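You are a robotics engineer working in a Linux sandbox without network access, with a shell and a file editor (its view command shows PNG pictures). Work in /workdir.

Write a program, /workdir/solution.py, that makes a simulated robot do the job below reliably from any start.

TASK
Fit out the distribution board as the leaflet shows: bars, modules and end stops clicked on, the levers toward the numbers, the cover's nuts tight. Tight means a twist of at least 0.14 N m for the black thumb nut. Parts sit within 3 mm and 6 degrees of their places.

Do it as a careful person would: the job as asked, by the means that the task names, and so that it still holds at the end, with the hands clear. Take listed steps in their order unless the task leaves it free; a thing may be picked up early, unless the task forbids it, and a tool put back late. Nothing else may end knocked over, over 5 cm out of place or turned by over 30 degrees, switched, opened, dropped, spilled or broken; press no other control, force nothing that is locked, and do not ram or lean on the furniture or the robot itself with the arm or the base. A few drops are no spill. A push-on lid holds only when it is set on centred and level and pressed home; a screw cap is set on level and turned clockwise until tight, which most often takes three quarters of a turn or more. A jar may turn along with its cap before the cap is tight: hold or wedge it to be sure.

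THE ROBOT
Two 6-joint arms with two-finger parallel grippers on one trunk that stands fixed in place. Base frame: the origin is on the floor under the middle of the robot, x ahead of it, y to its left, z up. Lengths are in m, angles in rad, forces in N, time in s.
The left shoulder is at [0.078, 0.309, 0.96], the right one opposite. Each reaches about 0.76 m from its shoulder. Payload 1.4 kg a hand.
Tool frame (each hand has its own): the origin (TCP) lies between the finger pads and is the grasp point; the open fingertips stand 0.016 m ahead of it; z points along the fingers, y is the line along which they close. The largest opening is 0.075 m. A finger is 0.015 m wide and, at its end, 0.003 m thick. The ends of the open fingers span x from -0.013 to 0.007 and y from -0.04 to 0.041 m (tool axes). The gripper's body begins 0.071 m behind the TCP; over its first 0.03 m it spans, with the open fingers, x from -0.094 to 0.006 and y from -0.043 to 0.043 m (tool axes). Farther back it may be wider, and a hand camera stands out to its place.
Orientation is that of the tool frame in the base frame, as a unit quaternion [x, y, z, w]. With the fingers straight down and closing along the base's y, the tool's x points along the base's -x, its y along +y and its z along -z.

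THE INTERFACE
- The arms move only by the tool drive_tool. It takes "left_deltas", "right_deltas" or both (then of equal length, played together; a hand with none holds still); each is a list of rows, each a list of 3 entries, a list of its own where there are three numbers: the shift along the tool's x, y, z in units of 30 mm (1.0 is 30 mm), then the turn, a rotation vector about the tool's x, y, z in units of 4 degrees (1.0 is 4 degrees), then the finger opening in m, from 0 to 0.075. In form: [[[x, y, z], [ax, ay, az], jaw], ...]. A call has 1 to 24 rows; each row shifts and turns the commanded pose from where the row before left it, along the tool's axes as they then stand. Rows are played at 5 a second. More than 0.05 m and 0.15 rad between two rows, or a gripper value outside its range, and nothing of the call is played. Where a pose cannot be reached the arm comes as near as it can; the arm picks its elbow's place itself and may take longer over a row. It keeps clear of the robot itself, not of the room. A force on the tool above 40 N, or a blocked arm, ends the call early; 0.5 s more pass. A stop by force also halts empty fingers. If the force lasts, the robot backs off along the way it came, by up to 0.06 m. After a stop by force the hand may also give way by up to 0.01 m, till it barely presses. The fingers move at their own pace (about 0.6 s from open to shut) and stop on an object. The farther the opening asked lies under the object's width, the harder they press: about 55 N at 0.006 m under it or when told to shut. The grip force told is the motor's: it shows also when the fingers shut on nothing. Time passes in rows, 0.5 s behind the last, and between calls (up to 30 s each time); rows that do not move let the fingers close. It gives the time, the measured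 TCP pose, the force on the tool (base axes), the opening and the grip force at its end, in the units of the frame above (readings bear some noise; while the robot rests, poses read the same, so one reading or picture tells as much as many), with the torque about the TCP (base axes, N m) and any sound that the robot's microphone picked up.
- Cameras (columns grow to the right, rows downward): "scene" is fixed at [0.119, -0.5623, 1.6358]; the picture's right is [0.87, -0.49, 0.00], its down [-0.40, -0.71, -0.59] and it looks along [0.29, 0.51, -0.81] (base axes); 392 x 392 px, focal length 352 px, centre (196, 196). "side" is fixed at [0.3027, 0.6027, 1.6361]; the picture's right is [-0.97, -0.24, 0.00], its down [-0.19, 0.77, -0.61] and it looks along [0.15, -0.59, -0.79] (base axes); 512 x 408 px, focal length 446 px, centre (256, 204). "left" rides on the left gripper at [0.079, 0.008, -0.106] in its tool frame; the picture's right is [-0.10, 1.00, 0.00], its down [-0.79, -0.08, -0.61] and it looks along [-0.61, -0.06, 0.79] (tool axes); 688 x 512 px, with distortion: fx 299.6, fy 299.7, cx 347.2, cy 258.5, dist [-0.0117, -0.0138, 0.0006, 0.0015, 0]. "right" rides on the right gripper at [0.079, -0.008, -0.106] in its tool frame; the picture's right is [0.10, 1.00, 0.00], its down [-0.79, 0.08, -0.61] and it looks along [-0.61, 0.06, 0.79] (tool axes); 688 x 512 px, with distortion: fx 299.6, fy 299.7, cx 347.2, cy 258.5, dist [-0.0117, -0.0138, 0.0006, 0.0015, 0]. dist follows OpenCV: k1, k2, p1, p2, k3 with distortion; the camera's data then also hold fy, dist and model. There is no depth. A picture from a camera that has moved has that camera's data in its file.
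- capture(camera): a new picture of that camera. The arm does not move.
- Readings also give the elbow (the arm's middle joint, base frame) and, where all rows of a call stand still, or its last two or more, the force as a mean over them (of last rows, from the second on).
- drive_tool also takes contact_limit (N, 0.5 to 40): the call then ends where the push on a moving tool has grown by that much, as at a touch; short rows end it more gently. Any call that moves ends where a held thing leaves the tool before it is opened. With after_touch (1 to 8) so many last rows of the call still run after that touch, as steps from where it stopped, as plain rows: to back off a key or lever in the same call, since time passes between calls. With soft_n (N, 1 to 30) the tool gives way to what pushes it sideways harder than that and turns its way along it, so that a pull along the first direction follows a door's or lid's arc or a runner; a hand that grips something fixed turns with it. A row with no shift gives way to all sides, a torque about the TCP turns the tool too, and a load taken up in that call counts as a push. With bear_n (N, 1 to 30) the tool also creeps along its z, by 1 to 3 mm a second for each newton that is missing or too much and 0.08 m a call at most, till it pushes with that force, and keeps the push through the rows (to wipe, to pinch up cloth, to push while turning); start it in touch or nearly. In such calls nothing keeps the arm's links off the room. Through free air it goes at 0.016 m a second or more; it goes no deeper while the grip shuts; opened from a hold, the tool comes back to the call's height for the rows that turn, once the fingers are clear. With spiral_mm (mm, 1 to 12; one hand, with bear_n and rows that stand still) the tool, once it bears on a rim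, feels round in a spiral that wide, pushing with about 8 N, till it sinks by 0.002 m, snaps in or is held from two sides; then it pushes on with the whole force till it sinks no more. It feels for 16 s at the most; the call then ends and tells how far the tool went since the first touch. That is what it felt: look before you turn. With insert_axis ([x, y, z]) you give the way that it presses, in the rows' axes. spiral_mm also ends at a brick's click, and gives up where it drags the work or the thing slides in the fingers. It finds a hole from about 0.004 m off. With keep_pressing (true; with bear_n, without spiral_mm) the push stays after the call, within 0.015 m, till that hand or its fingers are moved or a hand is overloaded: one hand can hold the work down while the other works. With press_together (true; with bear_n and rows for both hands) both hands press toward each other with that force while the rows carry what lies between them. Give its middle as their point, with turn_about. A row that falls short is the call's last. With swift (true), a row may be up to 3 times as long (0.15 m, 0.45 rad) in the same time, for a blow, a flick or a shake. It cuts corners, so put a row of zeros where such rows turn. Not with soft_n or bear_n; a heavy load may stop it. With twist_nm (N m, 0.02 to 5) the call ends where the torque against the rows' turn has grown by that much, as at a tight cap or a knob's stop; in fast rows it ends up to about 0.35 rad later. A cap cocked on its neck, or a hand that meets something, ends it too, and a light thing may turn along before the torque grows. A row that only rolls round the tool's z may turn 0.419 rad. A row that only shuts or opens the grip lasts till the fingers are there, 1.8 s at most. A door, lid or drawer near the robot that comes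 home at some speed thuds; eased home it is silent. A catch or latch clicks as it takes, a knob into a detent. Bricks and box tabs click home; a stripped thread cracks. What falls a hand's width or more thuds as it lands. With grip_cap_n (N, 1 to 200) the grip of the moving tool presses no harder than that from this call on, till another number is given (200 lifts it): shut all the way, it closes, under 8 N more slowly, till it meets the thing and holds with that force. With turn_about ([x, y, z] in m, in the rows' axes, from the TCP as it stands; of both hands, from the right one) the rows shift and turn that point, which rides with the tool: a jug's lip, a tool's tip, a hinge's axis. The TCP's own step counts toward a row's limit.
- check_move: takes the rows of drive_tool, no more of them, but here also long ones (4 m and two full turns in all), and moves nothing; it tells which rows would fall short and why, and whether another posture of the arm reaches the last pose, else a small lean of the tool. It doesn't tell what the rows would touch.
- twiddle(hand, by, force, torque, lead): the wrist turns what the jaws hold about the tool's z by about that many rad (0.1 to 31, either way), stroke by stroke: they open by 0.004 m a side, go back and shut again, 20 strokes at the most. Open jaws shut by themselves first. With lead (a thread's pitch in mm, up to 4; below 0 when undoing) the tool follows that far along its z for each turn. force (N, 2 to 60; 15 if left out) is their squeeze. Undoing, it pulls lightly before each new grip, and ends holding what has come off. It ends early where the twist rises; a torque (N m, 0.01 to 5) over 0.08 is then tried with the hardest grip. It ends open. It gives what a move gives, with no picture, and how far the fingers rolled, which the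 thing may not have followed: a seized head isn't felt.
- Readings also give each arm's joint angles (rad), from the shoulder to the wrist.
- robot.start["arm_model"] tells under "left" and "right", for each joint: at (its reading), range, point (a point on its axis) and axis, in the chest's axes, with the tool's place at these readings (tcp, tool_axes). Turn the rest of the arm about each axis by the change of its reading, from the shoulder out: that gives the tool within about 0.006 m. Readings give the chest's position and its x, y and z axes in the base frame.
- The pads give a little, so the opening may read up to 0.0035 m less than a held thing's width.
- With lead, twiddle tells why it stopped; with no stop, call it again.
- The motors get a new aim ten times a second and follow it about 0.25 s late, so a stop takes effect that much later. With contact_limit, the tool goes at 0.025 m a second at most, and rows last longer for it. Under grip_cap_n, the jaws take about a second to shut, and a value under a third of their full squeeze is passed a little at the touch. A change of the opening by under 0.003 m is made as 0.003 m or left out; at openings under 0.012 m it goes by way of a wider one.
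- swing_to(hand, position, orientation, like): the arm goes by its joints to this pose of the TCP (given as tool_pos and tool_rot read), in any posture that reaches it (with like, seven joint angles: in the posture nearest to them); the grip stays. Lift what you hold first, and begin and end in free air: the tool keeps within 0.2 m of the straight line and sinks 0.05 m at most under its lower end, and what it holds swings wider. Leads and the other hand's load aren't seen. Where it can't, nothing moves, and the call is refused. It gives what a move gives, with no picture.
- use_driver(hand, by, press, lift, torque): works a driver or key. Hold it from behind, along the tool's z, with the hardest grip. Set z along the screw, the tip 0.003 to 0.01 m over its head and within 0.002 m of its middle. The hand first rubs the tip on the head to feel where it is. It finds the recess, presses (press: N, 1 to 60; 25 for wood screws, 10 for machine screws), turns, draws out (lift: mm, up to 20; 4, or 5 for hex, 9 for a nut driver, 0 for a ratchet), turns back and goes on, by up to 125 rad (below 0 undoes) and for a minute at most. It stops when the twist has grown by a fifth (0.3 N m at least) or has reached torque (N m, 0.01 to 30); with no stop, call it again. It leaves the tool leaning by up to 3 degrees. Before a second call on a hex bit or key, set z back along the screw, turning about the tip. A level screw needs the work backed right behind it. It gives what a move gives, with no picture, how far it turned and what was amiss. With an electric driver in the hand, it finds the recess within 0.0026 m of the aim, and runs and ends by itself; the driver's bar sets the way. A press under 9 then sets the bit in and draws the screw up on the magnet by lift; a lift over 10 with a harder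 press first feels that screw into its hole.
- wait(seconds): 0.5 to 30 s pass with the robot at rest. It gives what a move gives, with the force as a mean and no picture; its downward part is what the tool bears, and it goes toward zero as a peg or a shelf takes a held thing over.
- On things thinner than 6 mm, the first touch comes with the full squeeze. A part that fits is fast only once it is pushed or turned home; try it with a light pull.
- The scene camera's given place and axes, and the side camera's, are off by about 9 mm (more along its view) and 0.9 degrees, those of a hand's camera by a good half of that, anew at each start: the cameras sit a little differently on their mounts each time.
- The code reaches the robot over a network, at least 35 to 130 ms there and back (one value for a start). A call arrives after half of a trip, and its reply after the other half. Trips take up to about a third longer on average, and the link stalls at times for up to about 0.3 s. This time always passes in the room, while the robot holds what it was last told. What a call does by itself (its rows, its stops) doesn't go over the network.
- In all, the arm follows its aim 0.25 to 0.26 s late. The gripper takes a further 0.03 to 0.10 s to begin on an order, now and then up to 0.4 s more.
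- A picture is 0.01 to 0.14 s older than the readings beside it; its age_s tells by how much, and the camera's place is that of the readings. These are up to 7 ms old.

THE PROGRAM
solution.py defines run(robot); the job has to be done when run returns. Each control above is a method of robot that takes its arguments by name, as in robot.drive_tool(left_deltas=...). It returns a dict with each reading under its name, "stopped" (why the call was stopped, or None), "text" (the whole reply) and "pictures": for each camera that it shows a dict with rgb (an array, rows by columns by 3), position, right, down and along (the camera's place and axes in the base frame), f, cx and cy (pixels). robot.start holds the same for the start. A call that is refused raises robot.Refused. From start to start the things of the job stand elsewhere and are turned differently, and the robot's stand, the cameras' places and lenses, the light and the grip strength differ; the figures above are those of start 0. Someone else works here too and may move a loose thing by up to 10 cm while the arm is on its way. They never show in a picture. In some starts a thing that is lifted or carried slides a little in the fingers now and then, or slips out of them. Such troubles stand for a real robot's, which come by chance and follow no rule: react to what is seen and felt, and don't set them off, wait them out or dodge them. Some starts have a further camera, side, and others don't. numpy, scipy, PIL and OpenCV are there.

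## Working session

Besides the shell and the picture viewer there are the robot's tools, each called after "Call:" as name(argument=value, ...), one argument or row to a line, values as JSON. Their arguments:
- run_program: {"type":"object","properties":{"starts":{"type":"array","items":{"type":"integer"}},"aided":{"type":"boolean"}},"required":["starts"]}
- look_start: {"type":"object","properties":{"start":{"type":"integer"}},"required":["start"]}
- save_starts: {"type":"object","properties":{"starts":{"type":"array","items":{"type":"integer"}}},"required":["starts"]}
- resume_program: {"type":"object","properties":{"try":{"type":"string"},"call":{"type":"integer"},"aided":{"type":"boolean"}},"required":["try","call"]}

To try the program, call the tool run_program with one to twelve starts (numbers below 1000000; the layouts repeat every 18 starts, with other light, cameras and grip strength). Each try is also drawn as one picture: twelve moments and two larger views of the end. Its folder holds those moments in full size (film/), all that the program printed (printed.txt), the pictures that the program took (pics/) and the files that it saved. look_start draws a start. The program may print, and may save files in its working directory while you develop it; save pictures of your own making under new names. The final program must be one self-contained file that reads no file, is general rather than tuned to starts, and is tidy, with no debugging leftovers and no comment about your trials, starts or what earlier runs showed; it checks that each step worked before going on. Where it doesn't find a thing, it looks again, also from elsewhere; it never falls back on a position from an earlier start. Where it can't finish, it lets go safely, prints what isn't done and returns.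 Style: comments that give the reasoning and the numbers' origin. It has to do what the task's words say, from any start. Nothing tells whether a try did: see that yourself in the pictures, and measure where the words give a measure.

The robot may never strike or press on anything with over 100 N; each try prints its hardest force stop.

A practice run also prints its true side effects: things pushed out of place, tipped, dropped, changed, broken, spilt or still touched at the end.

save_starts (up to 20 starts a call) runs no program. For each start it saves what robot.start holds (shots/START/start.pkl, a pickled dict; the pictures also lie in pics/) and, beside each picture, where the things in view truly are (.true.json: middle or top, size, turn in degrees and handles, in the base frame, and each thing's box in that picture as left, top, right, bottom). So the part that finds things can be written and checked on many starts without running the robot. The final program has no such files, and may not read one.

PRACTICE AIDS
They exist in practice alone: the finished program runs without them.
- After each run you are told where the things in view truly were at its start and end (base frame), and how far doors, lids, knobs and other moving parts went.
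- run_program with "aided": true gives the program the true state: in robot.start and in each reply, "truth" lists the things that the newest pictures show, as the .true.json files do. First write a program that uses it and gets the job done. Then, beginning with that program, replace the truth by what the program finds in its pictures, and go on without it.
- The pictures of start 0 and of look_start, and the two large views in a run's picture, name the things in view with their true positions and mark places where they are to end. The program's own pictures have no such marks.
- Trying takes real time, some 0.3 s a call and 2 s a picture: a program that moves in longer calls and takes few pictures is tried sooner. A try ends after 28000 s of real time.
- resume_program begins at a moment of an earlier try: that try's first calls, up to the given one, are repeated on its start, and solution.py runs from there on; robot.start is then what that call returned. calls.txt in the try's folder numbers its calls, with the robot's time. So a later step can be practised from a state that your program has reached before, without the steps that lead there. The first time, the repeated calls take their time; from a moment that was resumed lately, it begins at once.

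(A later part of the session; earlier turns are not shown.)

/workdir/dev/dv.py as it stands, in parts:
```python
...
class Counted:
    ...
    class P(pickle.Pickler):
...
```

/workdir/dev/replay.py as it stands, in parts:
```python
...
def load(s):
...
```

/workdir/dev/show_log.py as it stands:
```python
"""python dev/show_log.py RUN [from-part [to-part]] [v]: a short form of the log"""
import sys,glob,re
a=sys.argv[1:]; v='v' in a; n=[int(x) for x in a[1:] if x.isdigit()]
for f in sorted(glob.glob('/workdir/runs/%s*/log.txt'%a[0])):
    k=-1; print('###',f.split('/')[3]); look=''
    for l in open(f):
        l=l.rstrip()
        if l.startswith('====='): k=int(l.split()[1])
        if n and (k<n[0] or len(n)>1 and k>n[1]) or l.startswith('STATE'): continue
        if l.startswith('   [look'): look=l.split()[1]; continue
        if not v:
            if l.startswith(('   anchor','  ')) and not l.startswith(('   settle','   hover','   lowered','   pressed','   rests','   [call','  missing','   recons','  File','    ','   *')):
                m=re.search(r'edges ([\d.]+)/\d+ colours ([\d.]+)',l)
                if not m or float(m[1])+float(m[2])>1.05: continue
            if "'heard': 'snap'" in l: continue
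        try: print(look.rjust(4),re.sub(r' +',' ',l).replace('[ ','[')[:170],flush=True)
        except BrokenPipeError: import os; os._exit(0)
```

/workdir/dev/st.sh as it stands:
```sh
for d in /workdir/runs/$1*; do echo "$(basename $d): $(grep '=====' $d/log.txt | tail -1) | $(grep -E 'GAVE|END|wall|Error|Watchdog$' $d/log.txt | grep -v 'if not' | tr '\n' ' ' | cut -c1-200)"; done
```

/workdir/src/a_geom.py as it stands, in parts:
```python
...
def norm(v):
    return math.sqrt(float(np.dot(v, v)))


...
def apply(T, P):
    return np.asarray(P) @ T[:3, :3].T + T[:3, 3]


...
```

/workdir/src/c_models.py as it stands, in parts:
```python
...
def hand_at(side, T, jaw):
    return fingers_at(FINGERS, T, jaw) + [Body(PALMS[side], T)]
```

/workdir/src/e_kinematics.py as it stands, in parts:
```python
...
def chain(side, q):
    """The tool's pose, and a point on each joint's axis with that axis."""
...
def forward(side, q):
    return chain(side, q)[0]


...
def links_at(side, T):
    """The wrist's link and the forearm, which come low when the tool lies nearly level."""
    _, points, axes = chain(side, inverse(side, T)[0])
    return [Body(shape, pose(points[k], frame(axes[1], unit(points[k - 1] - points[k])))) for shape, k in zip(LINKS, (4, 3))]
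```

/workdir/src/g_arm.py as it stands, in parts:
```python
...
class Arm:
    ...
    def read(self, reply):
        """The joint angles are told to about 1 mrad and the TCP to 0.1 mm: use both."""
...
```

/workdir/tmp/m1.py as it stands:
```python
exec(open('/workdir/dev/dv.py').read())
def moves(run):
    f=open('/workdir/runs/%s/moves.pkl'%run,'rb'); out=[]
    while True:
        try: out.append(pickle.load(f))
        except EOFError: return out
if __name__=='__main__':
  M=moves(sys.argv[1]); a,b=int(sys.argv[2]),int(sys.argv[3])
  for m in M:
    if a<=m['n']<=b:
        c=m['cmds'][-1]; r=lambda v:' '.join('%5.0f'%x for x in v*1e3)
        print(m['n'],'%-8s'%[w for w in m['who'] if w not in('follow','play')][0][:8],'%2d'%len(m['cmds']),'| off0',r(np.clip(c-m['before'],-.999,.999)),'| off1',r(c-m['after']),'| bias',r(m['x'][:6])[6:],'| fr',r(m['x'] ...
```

View /workdir/tmp/a.png

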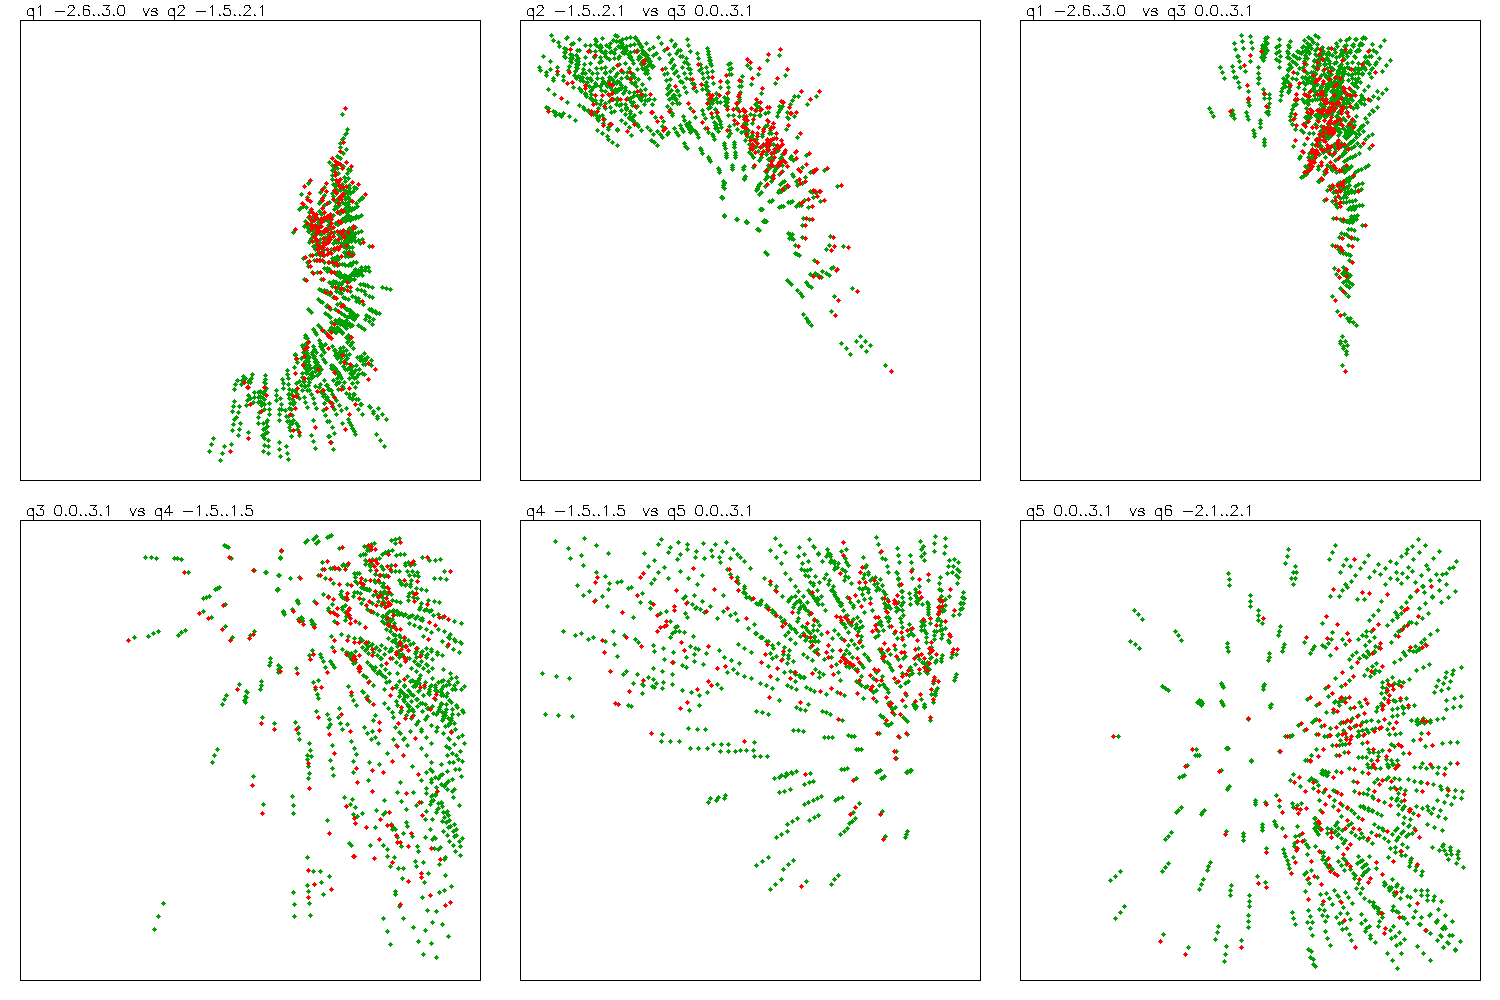

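```bash
cd /workdir; grep -l "robot's body" runs/041_*/log.txt; cat > tmp/b4.py <<'E'
exec(open('/workdir/tmp/m1.py').read().split('if __name')[0])
for run,ns in (('041_start17',(230,232,159,161)),('041_start6',(407,409,413,415,419,421)),('041_start8',(159,161,230,232))):
    t=open('runs/%s/log.txt'%run).read()
    for m in moves(run):
        if m['n'] in ns and "call %d drive_tool] None {'right hand out"%m['n'] in t:
            q=m['cmds'][-1]; T,P,_=chain(m['side'],q); print(run,m['n'],m['who'][1],'q',q,'after',m['after'],'\n   tcp',T[:3,3],'elb',P[2],'p4',P[3],'p5',P[4],'cam',apply(T,(.085,-.008,-.12)))
allq=[]
import glob
for r in glob.glob('runs/0*/moves.pkl'):
    try: allq+=[(m['side'],m['after']) for m in moves(r.split('/')[1])]
    except Exception as e: pass
pickle.dump(allq,open('tmp/allq.pkl','wb')); Q=np.array([q for s,q in allq]); print(len(Q)); print(np.percentile(Q,[0,.1,1,10,50,90,99,99.9,100],axis=0))
E
python tmp/b4.py
```

```text
runs/041_start17/log.txt
runs/041_start6/log.txt
runs/041_start8/log.txt
041_start17 230 travel q [1.313 0.788 1.633 0.425 2.43  1.149] after [1.309 0.652 1.537 0.661 2.395 1.137] 
   tcp [0.274 0.118 0.793] elb [ 0.113 -0.1    1.146] p4 [0.166 0.1   1.002] p5 [0.171 0.121 0.931] cam [0.127 0.109 0.802]
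041_start17 232 descend q [1.311 0.841 1.639 0.369 2.427 1.151] after [1.309 0.652 1.538 0.66  2.395 1.137] 
   tcp [0.274 0.118 0.77 ] elb [ 0.116 -0.09   1.136] p4 [0.166 0.101 0.979] p5 [0.172 0.121 0.908] cam [0.127 0.109 0.779]
041_start6 407 descend q [1.227 0.901 1.243 0.689 2.24  1.077] after [1.216 0.862 1.182 0.775 2.241 1.064] 
   tcp [0.302 0.16  0.818] elb [ 0.136 -0.086  1.124] p4 [0.217 0.138 1.042] p5 [0.224 0.159 0.971] cam [0.159 0.147 0.851]
041_start6 409 settle q [1.231 0.899 1.248 0.683 2.241 1.071] after [1.215 0.863 1.182 0.775 2.242 1.066] 
   tcp [0.301 0.161 0.818] elb [ 0.136 -0.086  1.124] p4 [0.215 0.138 1.041] p5 [0.223 0.16  0.971] cam [0.158 0.147 0.851]
041_start6 413 descend q [1.228 0.912 1.238 0.689 2.242 1.078] after [1.225 0.86  1.189 0.78  2.242 1.073] 
   tcp [0.302 0.161 0.814] elb [ 0.137 -0.085  1.122] p4 [0.217 0.14  1.038] p5 [0.224 0.16  0.967] cam [0.159 0.148 0.847]
041_start6 415 settle q [1.231 0.909 1.242 0.69  2.245 1.081] after [1.225 0.86  1.189 0.78  2.242 1.073] 
   tcp [0.301 0.16  0.814] elb [ 0.136 -0.085  1.122] p4 [0.216 0.139 1.038] p5 [0.223 0.16  0.967] cam [0.158 0.147 0.847]
041_start6 419 descend q [1.228 0.91  1.242 0.687 2.243 1.076] after [1.225 0.85  1.204 0.764 2.243 1.071] 
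   tcp [0.302 0.16  0.813] elb [ 0.137 -0.085  1.122] p4 [0.217 0.139 1.037] p5 [0.224 0.16  0.967] cam [0.159 0.147 0.847]
041_start6 421 settle q [1.228 0.91  1.243 0.691 2.248 1.084] after [1.225 0.851 1.204 0.764 2.243 1.071] 
   tcp [0.302 0.159 0.813] elb [ 0.137 -0.085  1.122] p4 [0.217 0.139 1.037] p5 [0.224 0.159 0.967] cam [0.159 0.147 0.846]
041_start8 159 travel q [ 0.79   0.257  2.681 -0.135  2.405  1.168] after [ 0.772 -0.058  2.557  0.283  2.386  1.135] 
   tcp [ 0.304 -0.19   0.778] elb [ 0.121 -0.238  1.215] p4 [ 0.197 -0.161  0.987] p5 [ 0.215 -0.144  0.918] cam [ 0.173 -0.125  0.788]
041_start8 161 descend q [ 0.795  0.377  2.691 -0.268  2.413  1.168] after [ 0.781 -0.074  2.583  0.246  2.405  1.149] 
   tcp [ 0.305 -0.189  0.757] elb [ 0.142 -0.216  1.205] p4 [ 0.197 -0.161  0.966] p5 [ 0.214 -0.143  0.896] cam [ 0.173 -0.124  0.766]
7201
[[-0.987 -0.279  0.419 -1.148  0.569 -2.01 ]
 [-0.979 -0.174  0.5   -0.909  0.593 -1.951]
 [-0.502  0.033  0.669 -0.319  0.754 -1.894]
 [-0.125  0.323  0.88   0.407  0.94  -1.4  ]
 [ 0.402  0.803  1.306  0.937  1.435 -0.298]
 [ 0.625  1.118  1.829  1.339  1.765  1.546]
 [ 1.056  1.265  2.495  1.38   2.251  1.921]
 [ 1.225  1.441  2.711  1.439  2.423  2.003]
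 [ 1.309  1.467  2.778  1.504  2.557  2.049]]
```

View /workdir/start0/pics/000_scene.png

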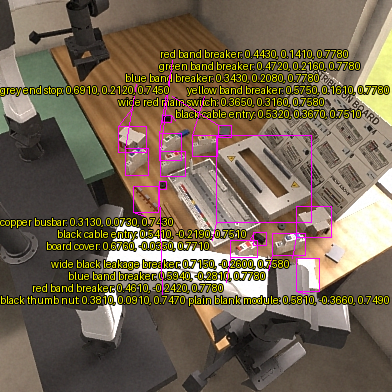

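```bash
cd /workdir; cat > tmp/b5.py <<'E'
exec(open('dev/head.txt').read())
from scipy.optimize import minimize
hit,free=pickle.load(open('tmp/body.pkl','rb'))
def pts(Q):
    T,P,A=chain(-1,Q)
    tp=lambda p:(T[:,:3,:3]@np.array(p))+T[:,:3,3]
    return np.stack([P[:,4],tp((-.044,0,-.12)),tp((-.07,0.02,-.075)),tp((-.07,-0.02,-.075)),tp((-.02,0.02,-.075)),tp((-.02,-0.02,-.075)),tp((.09,-.008,-.12)),tp((0,0,0))],1),P
idx=[0,1,2,2,3,3,4,5]
def dist(D,x,parts=False):
    p,P=D; r=x[2:8][idx]
    d=np.stack([p[...,0]-x[0],p[...,2]-x[1]],-1); plate=np.linalg.norm(np.maximum(d,0),axis=-1)+np.minimum(d.max(-1),0)-r
    def seg(a,b):
        a=a[:,None];b=b[:,None]; t=np.clip(((p-a)*(b-a)).sum(-1)/((b-a)**2).sum(-1),0,1); return np.linalg.norm(p-a-t[...,None]*(b-a),axis=-1)
    up=seg(P[:,1],P[:,2])-r-x[8]; base=seg(P[:,0]*(1,1,0)+(0,0,.8),P[:,0])-r-x[9]
    if parts: return plate,up,base
    return np.minimum(np.minimum(plate,up),base).min(1)
H,F=pts(hit),pts(free)
x0=np.array([.14,.83,.04,.04,.03,.03,.03,.01,.04,.05])
def loss(x): return np.logaddexp(0,dist(H,x)/.006).clip(0,6).sum()+np.logaddexp(0,-dist(F,x)/.006).clip(0,6).sum()+(((x-x0)/.03)**2).sum()
x=minimize(loss,x0,method='Powell').x; print(x,loss(x))
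print('hit',np.percentile(dist(H,x),[0,10,50,80,90,95,100])); print('free',np.percentile(dist(F,x),[0,1,5,10,50]))
pl,up,ba=dist(H,x,True); d=dist(H,x)
from collections import Counter
print(Counter((['plate','up','base'][np.argmin([a.min(),b.min(),c.min()])],int(np.concatenate([a,b,c]).argmin()%8)) for a,b,c,e in zip(pl,up,ba,d) if e<.01))
for q,p,P,e in list(zip(hit[d>.015],H[0][d>.015],H[1][d>.015],d[d>.015]))[:25]: print(q,'%.3f'%e,'elb',P[2],'p4',P[3],'cam',p[6],'tcp',p[7])
E
python tmp/b5.py
```

```text
[0.159 0.856 0.03  0.03  0.041 0.045 0.014 0.04  0.039 0.048] 301.0963418465151
hit [-0.03  -0.013 -0.002  0.004  0.005  0.008  0.028]
free [-0.023 -0.009 -0.002  0.002  0.04 ]
Counter({('plate', 4): 53, ('plate', 2): 43, ('plate', 6): 42, ('up', 6): 39, ('plate', 0): 14, ('plate', 7): 11, ('up', 2): 5, ('plate', 3): 5, ('up', 4): 3, ('plate', 1): 2, ('up', 5): 2, ('base', 6): 2, ('plate', 5): 1, ('base', 2): 1})
[ 1.714  0.292  2.228  0.623  2.869 -0.22 ] 0.028 elb [ 0.046 -0.205  1.213] p4 [ 0.019 -0.016  1.049] cam [ 0.091 -0.135  0.998] tcp [ 0.186 -0.035  0.939]
[ 1.662 -0.629  2.85   0.705  2.603 -0.4  ] 0.018 elb [ 0.072 -0.435  1.173] p4 [ 0.051 -0.204  1.073] cam [ 0.131 -0.305  1.002] tcp [ 0.203 -0.199  0.923]
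[ 1.346 -0.563  2.787  0.885  2.183 -1.365] 0.015 elb [ 0.033 -0.418  1.183] p4 [ 0.085 -0.193  1.082] cam [ 0.212 -0.241  1.046] tcp [ 0.211 -0.225  0.896]
```

```bash
cd /workdir; cat >> tmp/b5.py <<'E'
print('---')
sel=(pl.min(1)<=np.minimum(up,ba).min(1))&(d<.01)
def corners(q):
    T=forward(-1,q); return np.vstack([apply(b.T,b.shape.points) for b in hand_at(-1,T,.03)+links_at(-1,T)])[:,[0,2]]
CH=[corners(q) for q in hit[sel]]; CF=[corners(q) for q in free[dist(F,x,True)[0].min(1)<.03]]
res=[]
for X0 in np.arange(.11,.2,.005):
  for Z0 in np.arange(.8,.89,.005):
    g=lambda C:np.array([np.maximum(c[:,0]-X0,c[:,1]-Z0).min() for c in C])
    h,f=g(CH),g(CF); res.append(((h>0).sum()+(f<0).sum(),X0,Z0,np.percentile(h,[10,50,90,99]),np.percentile(f,[1,10,50])))
for r in sorted(res,key=lambda r:r[0])[:4]: print(r)
print('q3 of other hits',np.percentile(hit[~sel][:,2],[0,5,20,50]))
E
python tmp/b5.py | sed -n '/---/,$p'
```

```text
---
(np.int64(118), np.float64(0.16000000000000003), np.float64(0.8400000000000001), array([-0.01 ,  0.002,  0.02 ,  0.031]), array([-0.015,  0.001,  0.019]))
(np.int64(120), np.float64(0.16000000000000003), np.float64(0.8450000000000001), array([-0.012, -0.001,  0.017,  0.026]), array([-0.015, -0.002,  0.016]))
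(np.int64(124), np.float64(0.16500000000000004), np.float64(0.8400000000000001), array([-0.012, -0.001,  0.018,  0.031]), array([-0.02 , -0.002,  0.017]))
(np.int64(126), np.float64(0.15500000000000003), np.float64(0.8450000000000001), array([-0.01 ,  0.002,  0.019,  0.026]), array([-0.01 ,  0.   ,  0.018]))
q3 of other hits [1.372 2.228 2.368 2.506]
```

```bash
cd /workdir; cat > tmp/b6.py <<'E'
exec(open('dev/head.txt').read())
allq=pickle.load(open('tmp/allq.pkl','rb'))
g=[]
for s,q in allq[::3]:
    T=forward(s,q); c=np.vstack([apply(b.T,b.shape.corners) for b in hand_at(s,T,.03)+links_at(s,T)]); g.append(np.maximum(c[:,0]-.16,c[:,2]-.84).min())
g=np.array(g); print(len(g),[(t,(g<t).sum()) for t in(0,.01,.02,.03,.04,.05)])
E
python tmp/b6.py; bash dev/st.sh 041 | cut -c1-220
```

```text
2401 [(0, np.int64(8)), (0.01, np.int64(11)), (0.02, np.int64(17)), (0.03, np.int64(28)), (0.04, np.int64(36)), (0.05, np.int64(47))]
041_start0: ===== 13 blank module | GAVE UP blank module END t=1028 calls 655 wall 1578 cpu 202 
041_start17: ===== 5 leakage breaker | GAVE UP leakage breaker END t=724 calls 395 wall 1379 cpu 378 
041_start2: ===== 16 busbar | lib.Watchdog wall 2165 cpu 206 
041_start3: ===== 1 green bar | lib.Watchdog wall 724 cpu 68 
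041_start5: ===== 3 cable entry | GAVE UP cable entry END t=423 calls 245 wall 888 cpu 215 
041_start6: ===== 7 blue breaker | GAVE UP blue breaker END t=854 calls 529 wall 1463 cpu 258 
041_start8: ===== 3 cable entry | GAVE UP cable entry END t=439 calls 261 wall 909 cpu 165 
041_start9: ===== 16 busbar | lib.Watchdog wall 2291 cpu 232 
```

```bash
cd /workdir; grep -h "out of reach" runs/0[34]*/log.txt | sed -E 's/.*\(row [0-9]+: //' | sed -E 's/[0-9]+/#/g' | sort | uniq -c | sort -rn | head; grep -H "out of reach" runs/0[34]*/log.txt | grep -v -E "body|other arm" | cut -c1-250 | head -20; grep -h -o "'[^']*leant[^']*'" runs/0[34]*/log.txt | sort | uniq -c
```

```text
     10 the arm would meet the robot's body; short by #.# m and #.# rad)"}
      2 the arm would meet the other arm; short by #.# m and #.# rad)'}
      1 the arm would meet the other arm; short by #.# m and #.# rad)', 'the right forearm leant on something, up to # N': ''}
      1 the arm can't take that pose from this posture; short by #.# m and #.# rad)"}
runs/035_start12/log.txt:   [call 237 drive_tool] None {'left hand out of reach, approached as far as the arm can': "row 1 (row 1: the arm can't take that pose from this posture; short by 0.0 m and 0.052 rad)"}
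      1 'the right forearm leant on something, up to 5 N'
      1 'the right forearm leant on something, up to 6 N'
```

```bash
cd /workdir; python dev/show_log.py 041_start3 | grep -v -E '^ *[0-9]* +(cover|[a-z]+ [a-z]+|busbar) \[' | cut -c1-200 | head -90
```

```text
### 041_start3
     SURVEY
      missing []
     ===== 0 blue bar
     PLAN blue bar piL0/22 ofL47/22 taR49/12 fiR41/12 5.1 t=29 call 29 cpu 39
  37 PLAN blue bar ofL47/22 taR49/12 fiR41/12 4.8 t=67 call 37 cpu 42
  49 PLAN blue bar fiR43/12 3.0 t=86 call 49 cpu 44
  49  * slid [1.6 -0.2 2.8][-0.8 3.4 0.2] 0.64 0.76
  69  rests [0.07 -2.658 1.735] [-1.32 4.579 -0.432] 1.62
  69 ===== 1 green bar
  69 PLAN green bar piR20/22 ofR52/22 taL45/12 seL10/12 piR20/12 fiR21/12 5.5 t=112 call 69 cpu 48
  78 PLAN green bar ofR52/22 taL45/12 seL10/12 piR20/12 fiR21/12 5.4 t=126 call 78 cpu 51
  90 PLAN green bar seL8/12 piR20/12 fiR21/12 4.0 t=146 call 90 cpu 55
  96 PLAN green bar piR20/12 fiR21/12 3.0 t=159 call 96 cpu 57
 104 PLAN green bar fiR21/12 2.9 t=174 call 104 cpu 59
 106  settle 3 [-2.999 -1.512 -4.153] miss 3.6 room 0.49 [-2.4 0. -2.1]
 111  settle 4 [-1.072 -1.206 0.244] miss 1.6 room 0.56 [-4.7 0.3 -0.9]
 132  settle 4 [3.725 0.157 4.873] miss 4.0 room 0.56 [7.1 0.6 -2.2]
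 132  settle 4 [2.543 0.168 2.201] miss 2.6 room 0.56 [5.4 0.2 0.1]
 156  settle 4 [0.79 1.365 2.412] miss 1.7 room 0.54 [5.9 -0.1 -0.1]
 156  settle 4 [1.544 0.187 2.134] miss 1.7 room 0.57 [2. 0.3 -0.3]
 171  settle 4 [-1.867 0.578 -0.992] miss 2.0 room 0.56 [5.5 0.5 -2.9]
 171  settle 4 [-2.055 -1.211 0.095] miss 2.4 room 0.56 [3.8 0. 0.2]
 171 green bar: the green bar does not go in
 171 PLAN green bar fiR22/12 2.9 t=276 call 186 cpu 63
 188  settle 3 [-1.052 -0.07 -1.143] miss 1.1 room 0.46 [-7.5 -1. -1.1]
 193  settle 4 [-2.443 -0.516 -1.465] miss 2.5 room 0.56 [-8.7 -1.1 -0.6]
 208  settle 4 [-2.436 -1.095 -3.296] miss 2.8 room 0.57 [-3.8 0. -1.9]
 243  settle 4 [1.06 0.273 1.18 ] miss 1.2 room 0.57 [-6.1 -0.9 -0.7]
 243  settle 4 [-2.242 0.521 -4.368] miss 2.6 room 0.56 [-10.6 -0.9 -0.3]
 258 green bar: the green bar does not go in
 258 PLAN green bar fiR23/12 2.9 t=376 call 270 cpu 67
 272  settle 3 [1.342 -0.102 2.246] miss 1.5 room 0.48 [12.1 0.8 -0.7]
 286 Traceback (most recent call last):
 286  File "/workdir/dev/dv.py", line 83, in run
 286  try: fn(robot)
 286  ~~^^^^^^^
 286  File "solution.py", line 4, in run
 286  def run(robot): dev_run(robot,per_part=220)
 286  ~~~~~~~^^^^^^^^^^^^^^^^^^^^
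 286  File "/workdir/dev/dv.py", line 145, in dev_run
 286  if not install(scene,KINDS[name],seat_of(scene,place)): print('GAVE UP',name); break
 286  ~~~~~~~^^^^^^^^^^^^^^^^^^^^^^^^^^^^^^^^^^^^^^^^
 286  File "/workdir/src/o_job.py", line 117, in install
 286  advance(scene, thing, seat, doubt)
 286  ~~~~~~~^^^^^^^^^^^^^^^^^^^^^^^^^^^
 286  File "/workdir/src/o_job.py", line 72, in advance
 286  ACTIONS[steps[0].verb](scene, thing, *steps)
 286  ~~~~~~~~~~~~~~~~~~~~~~^^^^^^^^^^^^^^^^^^^^^^
 286  File "/workdir/src/n_actions.py", line 259, in fit_in
 286  arm.follow(arm.line(tool_at(aim, how.lowest), 4 * MM, over), free=False)
 286  ~~~~~~~~~~^^^^^^^^^^^^^^^^^^^^^^^^^^^^^^^^^^^^^^^^^^^^^^^^^^^^^^^^^^^^^^
 286  File "/workdir/src/g_arm.py", line 146, in follow
 286  reply = play({self: self.lead(path)}, **options)
 286  File "/workdir/src/g_arm.py", line 226, in play
 286  reply = first.robot.drive_tool(**rows, **options)
 286  File "/workdir/dev/dv.py", line 96, in f
 286  if s.n>s.__dict__.get('limit',1e9): raise Watchdog()
 286  ^^^^^^^^^^^^^^^^
 286 lib.Watchdog
 286 wall 724 cpu 68
```

```bash
cd /workdir; python dev/show_log.py 041_start3 69 186 v | grep -v -E 'anchor' | cut -c1-200 | head -90; cat dev/looks.py
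```

```text
### 041_start3
"""python dev/looks.py RUN n1 n2 ... : overlays of the believed state on the program's pictures -> tmp/a.png"""
exec(open('/workdir/dev/dv.py').read())
def looks(run):
    f=open(glob.glob('/workdir/runs/%s*/looks.pkl'%run)[0],'rb'); out={}
    while True:
        try: s=pickle.load(f)
        except EOFError: return out
        out[s['n']]=s
def restore(s):
    v=View(dict(rgb=cv2.imdecode(s['jpg'],1)[...,::-1].copy(),f=s['f'][0],fy=s['f'][1],cx=s['centre'][0]+.5,cy=s['centre'][1]+.5,dist=s['k']),s['T'])
    side=1 if s['arm']=='left' else -1
    v.hand=[Body(sh,T) for sh,T in zip(FINGER_MASKS*2+[PALMS[side],PALMS[-side]],s['hand'])]
    things=[]
    for n,T,fitted,flat in s['things']: t=Thing(KINDS[n],T); t.fitted,t.flat=fitted,flat; things.append(t)
    return v,Thing(BASE_KIND,s['base']),things
if __name__=='__main__':
    L=looks(sys.argv[1]); ims=[]; plain='p' in sys.argv; zoom='z' in sys.argv
    for n in [int(a) for a in sys.argv[2:] if a.isdigit()]:
        v,base,things=restore(L[n])
        if plain: im=cv2.resize(v.rgb[::-1,::-1,::-1],None,fx=2 if zoom else 1,fy=2 if zoom else 1,interpolation=cv2.INTER_CUBIC)
        else: im=overlay(v,[base]+things,[],TABLE,s=2 if zoom else 1,full=True)
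        if zoom: im=np.ascontiguousarray(im[256:768,344:1032])
        cv2.putText(im,str(n),(3,16),0,0.6,(0,255,255),2); ims.append(im)
    cv2.imwrite('/workdir/tmp/a.png',grid(ims,min(2,len(ims))))
```

```bash
cd /workdir; cat dev/show_log.py; sed -n '/===== 1 green/,/does not go in/p' runs/041_start3/log.txt | grep -v -E 'anchor|STATE' | cut -c1-190 | head -90
```

```text
"""python dev/show_log.py RUN [from-part [to-part]] [v]: a short form of the log"""
import sys,glob,re
a=sys.argv[1:]; v='v' in a; n=[int(x) for x in a[1:] if x.isdigit()]
for f in sorted(glob.glob('/workdir/runs/%s*/log.txt'%a[0])):
    k=-1; print('###',f.split('/')[3]); look=''
    for l in open(f):
        l=l.rstrip()
        if l.startswith('====='): k=int(l.split()[1])
        if n and (k<n[0] or len(n)>1 and k>n[1]) or l.startswith('STATE'): continue
        if l.startswith('   [look'): look=l.split()[1]; continue
        if not v:
            if l.startswith(('   anchor','  ')) and not l.startswith(('   settle','   hover','   lowered','   pressed','   rests','   [call','  missing','   recons','  File','    ','   *')):
                m=re.search(r'edges ([\d.]+)/\d+ colours ([\d.]+)',l)
                if not m or float(m[1])+float(m[2])>1.05: continue
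            if "'heard': 'snap'" in l: continue
        try: print(look.rjust(4),re.sub(r' +',' ',l).replace('[ ','[')[:170],flush=True)
        except BrokenPipeError: import os; os._exit(0)
===== 1 green bar
PLAN green bar piR20/22 ofR52/22 taL45/12 seL10/12 piR20/12 fiR21/12 5.5 t=112 call 69 cpu 48
   [look 71 right]
   locate green bar edges 0.80/113 colours 0.92 shown 1.00 [ 0.852 -0.422  0.095] [-0.022 -0.005 -0.15 ]
   [look 73 right]
   locate green bar edges 0.63/111 colours 0.79 shown 1.00 [ 0.353 -0.149  0.235] [-0.005 -0.004  0.019]
   closed 21.2 on 22.0 miss [-2.065  1.288  1.48 ]
   held green bar edges 0.63/0 colours 0.82 shown 0.98 [-0.1  0.2  0. ][ 0.1 -0.3  0.4] wide 0.63 [-0.1  0.2  0.2][ 0.5 -0.4  0.5]
   [look 78 right]
PLAN green bar ofR52/22 taL45/12 seL10/12 piR20/12 fiR21/12 5.4 t=126 call 78 cpu 51
   held green bar edges 0.84/0 colours 0.81 shown 0.98 [-0.1  0.3 -0.2][ 0.1 -0.1  0.2] wide 0.84 [-0.1  0.3 -0.3][0.4 0.1 0.1]
   [look 80 right]
   [look 82 left]
   locate green bar edges 0.71/95 colours 0.66 shown 0.96 [-2.495  2.775  1.6  ] [-0.643  3.096 -3.55 ]
   [look 84 left]
   locate green bar edges 0.69/96 colours 0.62 shown 0.96 [-0.038  0.456  0.514] [-1.067  0.349 -0.748]
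   closed 12.0 on 12.0 miss [-0.605 -0.066  0.731]
   held green bar edges 0.45/0 colours 0.62 shown 0.90 [-0.4  0.6  0.5][0.2 1.7 0.3] wide 0.49 [-1.8  0.5  3.6][-0.4 -5.1  0. ]
   [look 90 left]
PLAN green bar seL8/12 piR20/12 fiR21/12 4.0 t=146 call 90 cpu 55
   held green bar edges 0.48/0 colours 0.66 shown 0.87 [ 0.1 -0.1  0.8][-0.4 -0.4  0.2] wide 0.48 [-0.1  0.2  1.1][-2.  -0.2 -0. ]
   [look 92 left]
   [look 96 left]
   locate green bar edges 0.54/111 colours 0.81 shown 1.00 [0.712 0.415 0.16 ] [0.011 0.035 0.364]
PLAN green bar piR20/12 fiR21/12 3.0 t=159 call 96 cpu 57
   [look 99 right]
   locate green bar edges 0.69/137 colours 0.83 shown 1.00 [ 0.985 -0.04   0.108] [ 0.008  0.023 -0.282]
   [look 101 right]
   locate green bar edges 0.57/132 colours 0.81 shown 1.00 [-0.217  0.175  0.085] [-0.002  0.021 -0.178]
   closed 12.2 on 12.0 miss [ 0.538 -0.887  0.983]
   held green bar edges 0.63/0 colours 0.82 shown 0.97 [ 0.  0. -0.][-0.1  0.   0.1] wide 0.66 [ 0.1 -0.1 -1.6][-0.9 -0.9  0.6]
   [look 104 right]
PLAN green bar fiR21/12 2.9 t=174 call 104 cpu 59
   held green bar edges 0.72/0 colours 0.85 shown 0.97 [ 0.1  0.1 -0. ][-0.1  0.3  0.3] wide 0.69 [ 0.2  0.1 -0.1][-1.1  0.5  0.6]
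   [look 106 right]
   settle 3 [-2.999 -1.512 -4.153] miss 3.6 room 0.49 [-2.4  0.  -2.1]
   held green bar edges 0.64/0 colours 0.86 shown 0.97 [0.2 0.1 0. ][-0.   0.4  0.3] wide 0.65 [ 0.2 -0.1 -2.4][-1.9 -1.4  1. ]
   [look 111 right]
   settle 4 [-1.072 -1.206  0.244] miss 1.6 room 0.56 [-4.7  0.3 -0.9]
   hover off [ 0.1 -1.2  8.8] turn [-0.1  0.  -0.1] F [-4.7  0.3 -0.9] w 12.2 [ 0.439 -0.119  0.743]
   lowered off [ 2.2 -1.3  3.6] turn [ 0.  -0.4 -0. ] F [0.5 0.5 1.6] w 12.2 [ 0.439 -0.119  0.743] aim [0. 0.]
   pressed off [ 0.9 -0.   4.4] turn [ 0.1 -0.2  0. ] F [14.9  1.2  3.1] w 12.2 [ 0.439 -0.119  0.743] False
   hover off [1.2 1.1 7.8] turn [0.1 0.1 0.1] F [-3.5 -0.8 -1. ] w 12.2 [ 0.439 -0.119  0.743]
   lowered off [ 1.  -0.9  3.2] turn [-0.1 -0.4 -0. ] F [7.7 0.9 3.6] w 12.2 [ 0.439 -0.119  0.743] aim [0.  0.2]
   pressed off [ 0.4 -0.5  0.8] turn [ 0.3 -0.5 -0.1] F [-8.2 -0.3  3.2] w 12.2 [ 0.439 -0.119  0.743] False
   held green bar edges 0.73/0 colours 0.86 shown 0.97 [-0.  -0.  -0.1][-0.   0.6  0.3] wide 0.72 [ 0.2 -0.  -0.7][-1.1  1.   0.6]
   [look 123 right]
   hover off [0.9 1.5 8.8] turn [ 0.1 -0.   0.1] F [14.6  1.8 -1.4] w 12.2 [ 0.439 -0.119  0.743]
   lowered off [0.7 0.1 3.8] turn [ 0.1 -0.1 -0.1] F [-6.5  0.   4.7] w 12.2 [ 0.439 -0.119  0.743] aim [0.  0.7]
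   pressed off [0.6 1.  1.5] turn [ 0.  -0.2  0.1] F [-9.3 -1.5  4.7] w 12.2 [ 0.439 -0.119  0.743] False
   hover off [1.2 1.5 9.4] turn [0.1 0.1 0.1] F [12.   0.9 -3.7] w 12.2 [ 0.439 -0.119  0.743]
   lowered off [2.  2.2 3.3] turn [ 0.2 -0.5  0.1] F [-9.3  0.1  5.2] w 12.2 [ 0.439 -0.119  0.743] aim [0.  1.5]
   pressed off [0.7 0.7 0.8] turn [ 0.2 -0.4 -0.2] F [6.1 0.9 3.2] w 12.2 [ 0.439 -0.119  0.743] False
   held green bar edges 0.74/0 colours 0.87 shown 0.97 [-0.   0.  -0.1][-0.1  0.7  0.3] wide 0.71 [ 0.   0.  -0.3][-0.8  0.9  0.5]
   [look 132 right]
   settle 4 [3.725 0.157 4.873] miss 4.0 room 0.56 [ 7.1  0.6 -2.2]
   hover off [ 5.3  1.6 12.8] turn [ 0.1 -0.5 -0.1] F [ 7.1  0.6 -2.2] w 12.2 [ 0.439 -0.119  0.743]
   lowered off [0.8 1.7 3.8] turn [ 0.1 -0.3  0. ] F [-0.7  0.5  2.8] w 12.2 [ 0.439 -0.119  0.743] aim [-0.2  1.5]
   pressed off [0.9 1.4 3.3] turn [ 0.  -0.1 -0.1] F [-5.5 -1.1  2.7] w 12.2 [ 0.439 -0.119  0.743] False
   settle 4 [2.543 0.168 2.201] miss 2.6 room 0.56 [5.4 0.2 0.1]
   hover off [ 3.3 -1.1 10.3] turn [ 0.1 -0.1  0.1] F [5.4 0.2 0.1] w 12.2 [ 0.439 -0.119  0.743]
   lowered off [-2.4 -0.6  4.4] turn [0.  0.6 0.1] F [ 0.6 -0.5  1.9] w 12.2 [ 0.439 -0.119  0.743] aim [-0.8 -1.2]
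   pressed off [-2.6 -0.1  4.5] turn [0.1 0.2 0.2] F [ 4.  -0.1  0.7] w 12.2 [ 0.439 -0.119  0.743] False
   held green bar edges 0.75/0 colours 0.86 shown 0.97 [-0.   0.  -0.1][-0.1  0.8  0.3] wide 0.74 [ 0.  -0.  -0.3][-0.9  1.2  0.4]
   [look 147 right]
   hover off [ 0.8  1.1 10.6] turn [0.  0.  0.2] F [ 0.4 -0.4 -0.9] w 12.2 [ 0.439 -0.119  0.743]
   lowered off [-0.7  0.5  4.1] turn [ 0.1 -0.2  0.1] F [ 3.8 -0.1 -1.3] w 12.2 [ 0.439 -0.119  0.743] aim [-1.   1.3]
   pressed off [0.  1.1 0. ] turn [ 0.4 -0.3  0. ] F [-7.3 -0.9  2.7] w 12.2 [ 0.439 -0.119  0.743] False
   hover off [0.4 1.5 8.6] turn [ 0.1 -0.1 -0.2] F [ 5.9  0.7 -1.3] w 12.2 [ 0.439 -0.119  0.743]
   lowered off [0.6 2.  5.1] turn [ 0.2 -0.4 -0.2] F [ 2.6 -0.5  0.9] w 12.2 [ 0.439 -0.119  0.743] aim [-0.5  2.3]
   pressed off [0.8 1.9 3.7] turn [ 0.2 -0.9 -0.1] F [7.9 0.3 2.8] w 12.2 [ 0.439 -0.119  0.743] False
   held green bar edges 0.66/0 colours 0.86 shown 0.97 [-0.1  0.1 -0. ][-0.1  0.8  0.4] wide 0.66 [ 0.5 -0.4 -3.9][-1.7 -0.7  0.8]
   [look 156 right]
   settle 4 [0.79  1.365 2.412] miss 1.7 room 0.54 [ 5.9 -0.1 -0.1]
   hover off [ 3.6  1.8 10.5] turn [ 0.1 -0.7  0.1] F [ 5.9 -0.1 -0.1] w 12.2 [ 0.439 -0.119  0.743]
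   lowered off [ 3.  -0.1  4.5] turn [ 0.  -0.6 -0.1] F [ 3.5 -0.1  1.4] w 12.2 [ 0.439 -0.119  0.743] aim [1.2 0.5]
   pressed off [0.4 1.  0.4] turn [ 0.2 -0.5 -0. ] F [-4.7  0.1  2.5] w 12.2 [ 0.439 -0.119  0.743] False
   settle 4 [1.544 0.187 2.134] miss 1.7 room 0.57 [ 2.   0.3 -0.3]
   hover off [ 2.3 -0.6 10.4] turn [ 0.1 -0.3 -0. ] F [ 2.   0.3 -0.3] w 12.2 [ 0.439 -0.119  0.743]
   lowered off [1.6 0.6 5.3] turn [ 0.1 -0.3  0. ] F [-3.5  0.5  2.7] w 12.2 [ 0.439 -0.119  0.743] aim [-0.7 -0.7]
   pressed off [-0.1  1.8  0.1] turn [ 0.4 -0.5 -0.1] F [-2.8 -0.2  2.9] w 12.2 [ 0.439 -0.119  0.743] False
   held green bar edges 0.75/0 colours 0.86 shown 0.97 [-0.1  0.  -0.2][-0.1  0.9  0.3] wide 0.72 [-0.1 -0.1 -1.7][-0.9 -0.1  0.7]
   [look 171 right]
   settle 4 [-1.867  0.578 -0.992] miss 2.0 room 0.56 [ 5.5  0.5 -2.9]
   hover off [-1.5 -0.4  7.8] turn [-0.   0.1 -0. ] F [ 5.5  0.5 -2.9] w 12.2 [ 0.439 -0.119  0.743]
   lowered off [-0.7 -1.6  5.2] turn [-0.1 -0.1 -0. ] F [-3.5  0.4  1.2] w 12.2 [ 0.439 -0.119  0.743] aim [-0.8 -1. ]
   pressed off [ 0.5 -0.3  1.6] turn [ 0.5 -0.3  0. ] F [-4.8  0.4  3.1] w 12.2 [ 0.439 -0.119  0.743] False
   settle 4 [-2.055 -1.211  0.095] miss 2.4 room 0.56 [3.8 0.  0.2]
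   hover off [-1.6 -1.7  8.9] turn [-0.2  0.5  0. ] F [3.8 0.  0.2] w 12.2 [ 0.439 -0.119  0.743]
   lowered off [-2.2 -1.3  4.4] turn [0.  0.1 0. ] F [ 1.2 -0.4  5.3] w 12.2 [ 0.439 -0.119  0.743] aim [-0.7 -0.5]
```

```bash
cd /workdir; python dev/looks.py 041_start3 104 106 123 171 z; ls runs/041_start3 runs/041_start3/film | head -60 | tr '\n' ' '
```

```text
runs/041_start3: a104.state a186.state a270.state a29.state a37.state a49.state a69.state a78.state a90.state a96.state calls.txt film film.png log.txt looks.pkl moves.pkl p0.state p1.state pics printed.txt solution.py  runs/041_start3/film: 00_0s.png 01_19s.png 02_67s.png 03_91s.png 04_109s.png 05_139s.png 06_174s.png 07_205s.png 08_240s.png 09_298s.png 10_351s.png 11_401s.png 
```

View /workdir/tmp/a.png

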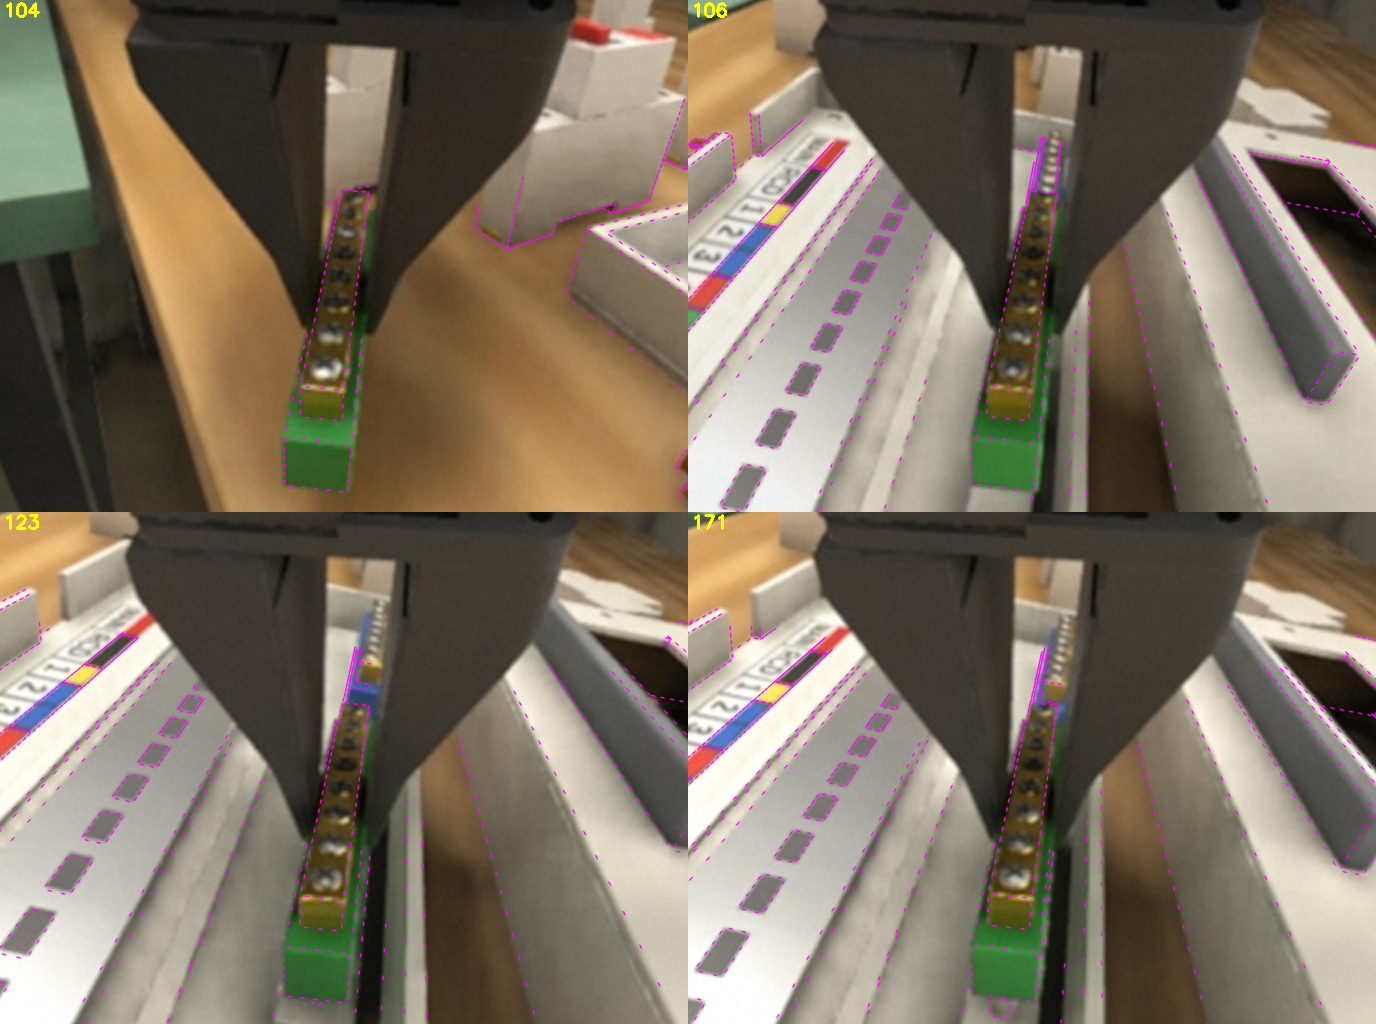

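```bash
cd /workdir; for f in runs/04[01]*/log.txt runs/03[5-9]*/log.txt; do awk -v f=$f '/^=====/{k=$2; name=$3" "$4} /^PLAN/{p=$0} /pressed/{ if(k<2||k==16) {sub(/ F .*w/," w"); sub(/\[ *0\.[0-9]* .*\] /,""); print substr(f,6,12),name,$0}}' $f; done | grep -v start3/ | sed -E 's/ +/ /g' | cut -c1-130 | head -120
```

```text
041_start0/l blue bar pressed off [-2.4 1.3 -1. ] turn True
041_start0/l green bar pressed off [-0. 0.2 -2.5] turn [-0.2 0. -0.1] w 12.2 True
041_start17/ blue bar pressed off [-0.7 0.1 0.3] turn [-0.4 0.3 0.2] w 12.2 True
041_start17/ green bar pressed off False
041_start17/ green bar pressed off [-0.6 2.5 -0.2] turn True
041_start2/l blue bar pressed off [-1. -1.4 -0.5] turn [-0.5 -0. -0.3] w 11.9 True
041_start2/l green bar pressed off [-0.8 1.7 0.2] turn False
041_start2/l green bar pressed off True
041_start2/l busbar pressed off False
041_start2/l busbar pressed off [-0.2 0. -0.4] turn False
041_start2/l busbar pressed off [ 1.4 -2.4 -1. ] turn False
041_start2/l busbar pressed off False
041_start2/l busbar pressed off False
041_start2/l busbar pressed off [-0.2 -0.9 -0.9] turn False
041_start2/l busbar pressed off [-0.3 -1.6 -0.9] turn [-0.2 0.3 -0.1] w 5.0 False
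041_start2/l busbar pressed off [-0.1 -2.4 -1.3] turn False
041_start2/l busbar pressed off [-1. 0.1 -1.2] turn False
041_start2/l busbar pressed off [-0.6 -2.4 -1.1] turn False
041_start2/l busbar pressed off False
041_start2/l busbar pressed off False
041_start2/l busbar pressed off [-0.4 -2. -0.2] turn False
041_start2/l busbar pressed off False
041_start2/l busbar pressed off False
041_start2/l busbar pressed off [-0.2 -2.6 -0.6] turn False
041_start2/l busbar pressed off False
041_start2/l busbar pressed off [-0.4 -1.4 -0.9] turn False
041_start2/l busbar pressed off False
041_start2/l busbar pressed off [ 1.1 -1.3 -0.6] turn False
041_start2/l busbar pressed off [-1. -1.5 -0.9] turn False
041_start2/l busbar pressed off [-0.3 -0.5 -1.2] turn False
041_start2/l busbar pressed off [-0.2 0.1 -1.7] turn False
041_start2/l busbar pressed off [ 1. -2.4 -1.5] turn False
041_start2/l busbar pressed off [ 1. -1.9 -1. ] turn False
041_start2/l busbar pressed off False
041_start2/l busbar pressed off False
041_start2/l busbar pressed off [-0.3 -0.3 -1.6] turn False
041_start5/l blue bar pressed off [-0.9 0.4 3.7] turn True
041_start5/l green bar pressed off [-0.4 -0.3 -0.3] turn False
041_start5/l green bar pressed off [-0.8 0.5 -0.2] turn False
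041_start5/l green bar pressed off [-0.4 0.5 -1.7] turn True
041_start6/l blue bar pressed off [-0.4 0.4 0.3] turn True
041_start6/l green bar pressed off True
041_start8/l blue bar pressed off True
041_start8/l green bar pressed off [-0.4 -0.2 1. ] turn True
041_start9/l blue bar pressed off [-2.2 0.1 0.7] turn [-0.2 0.1 0.1] w 11.8 False
041_start9/l blue bar pressed off [-1.5 -0. -0.1] turn [-0.1 -0.2 0.1] w 11.8 True
041_start9/l green bar pressed off [-0.1 0.3 7.1] turn [-0.5 0. 0.2] w 11.8 False
041_start9/l green bar pressed off True
041_start9/l busbar pressed off [-0.3 0. -0.7] turn False
041_start9/l busbar pressed off [-1.4 -1.8 -0.4] turn False
041_start9/l busbar pressed off [-0.7 1.2 -0.9] turn False
041_start9/l busbar pressed off [-0.4 1.3 -1. ] turn False
041_start9/l busbar pressed off False
041_start9/l busbar pressed off [-0.8 0.4 -1.4] turn False
041_start9/l busbar pressed off [-0.8 0.5 -1.6] turn False
041_start9/l busbar pressed off [-0.9 0.3 -1.6] turn False
041_start9/l busbar pressed off [-0.9 0.3 -1.8] turn False
041_start9/l busbar pressed off [-1.2 0.5 -1.8] turn False
041_start9/l busbar pressed off False
041_start9/l busbar pressed off [-0.9 0.3 -2.3] turn False
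041_start9/l busbar pressed off [-1.2 0.3 -1.6] turn False
041_start9/l busbar pressed off [-0.6 -0.6 -1.7] turn False
041_start9/l busbar pressed off [-1.2 1.2 -1.6] turn False
041_start9/l busbar pressed off [-1. 0.1 -1.5] turn False
041_start9/l busbar pressed off [-0.5 1.2 -1.6] turn False
041_start9/l busbar pressed off [-0.3 -0.1 -1.4] turn False
041_start9/l busbar pressed off [-0.8 0. -1.6] turn False
041_start9/l busbar pressed off [-1.2 0.3 -1.4] turn False
041_start9/l busbar pressed off [-0.6 -0.4 -1.7] turn False
041_start9/l busbar pressed off [-1.3 0.7 -1.2] turn False
041_start9/l busbar pressed off [-1.4 1. -1.7] turn False
041_start9/l busbar pressed off [-1.2 0.9 -1.8] turn False
041_start9/l busbar pressed off [-0.8 -1.6 -1.4] turn False
041_start9/l busbar pressed off [-0.9 0. -1.5] turn False
041_start9/l busbar pressed off [-1.5 -0.3 -1.7] turn False
041_start9/l busbar pressed off [-0.9 -0.8 -1.8] turn False
038_start8/l blue bar pressed off [-0.1 -0.6 9.4] turn False
038_start8/l blue bar pressed off [-1. -0.8 9.4] turn [-0.4 -0.1 -0.1] w 11.8 False
038_start8/l blue bar pressed off [-0.5 -2.1 9. ] turn [-0.1 0.1 0.4] w 11.8 False
038_start8/l blue bar pressed off [-0.9 -2.3 8.9] turn [-0.4 0. -0. ] w 11.8 False
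038_start8/l blue bar pressed off [-0.3 -1.9 8.7] turn [-0.3 -0.3 -0.1] w 11.8 False
038_start8/l blue bar pressed off [ 1.4 -0.8 8.4] turn [-0.1 -0.4 -0. ] w 11.8 False
038_start8/l blue bar pressed off [ 1.2 -0.3 9.5] turn [-0.3 -0.6 -0.1] w 11.8 False
038_start8/l blue bar pressed off False
038_start8/l blue bar pressed off [ 1.5 -0.9 9. ] turn [-0.1 0. 0.1] w 11.8 False
038_start8/l blue bar pressed off [ 1.5 -1. 9.2] turn [-0.2 -0.3 -0. ] w 11.8 False
038_start8/l blue bar pressed off [-0.4 0. 8.7] turn False
038_start8/l blue bar pressed off [-0.5 0. 8.6] turn [-0.2 -0.3 -0.2] w 11.8 False
038_start8/l blue bar pressed off False
038_start8/l blue bar pressed off [-0.2 -1.3 8.9] turn [-0.1 -0.1 0. ] w 11.8 False
038_start8/l blue bar pressed off [ 1.3 -0.5 8.2] turn [-0. -0.2 0. ] w 11.8 False
038_start8/l blue bar pressed off [ 1.8 -0.1 8.4] turn [-0.2 -0.2 0. ] w 11.8 False
038_start8/l blue bar pressed off [-3.3 1.8 7.8] turn False
038_start8/l blue bar pressed off [ 1.6 -0.1 8. ] turn [-0. -0.4 0.3] w 11.8 False
038_start8/l blue bar pressed off [-0.7 0. 8.7] turn [-0. -0.1 -0.1] w 11.8 False
038_start8/l blue bar pressed off [-0.5 0.5 8.8] turn [-0.4 -0.2 -0. ] w 11.8 False
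039_start8/l blue bar pressed off w 11.8 False
039_start8/l blue bar pressed off [ 2.8 -1.3 9. ] turn [-1.3 -0.4 0.2] w 11.8 False
039_start8/l blue bar pressed off [ 1.9 -1.7 9.7] turn [-0.6 -0.4 0. ] w 11.8 False
039_start8/l blue bar pressed off w 11.8 False
```

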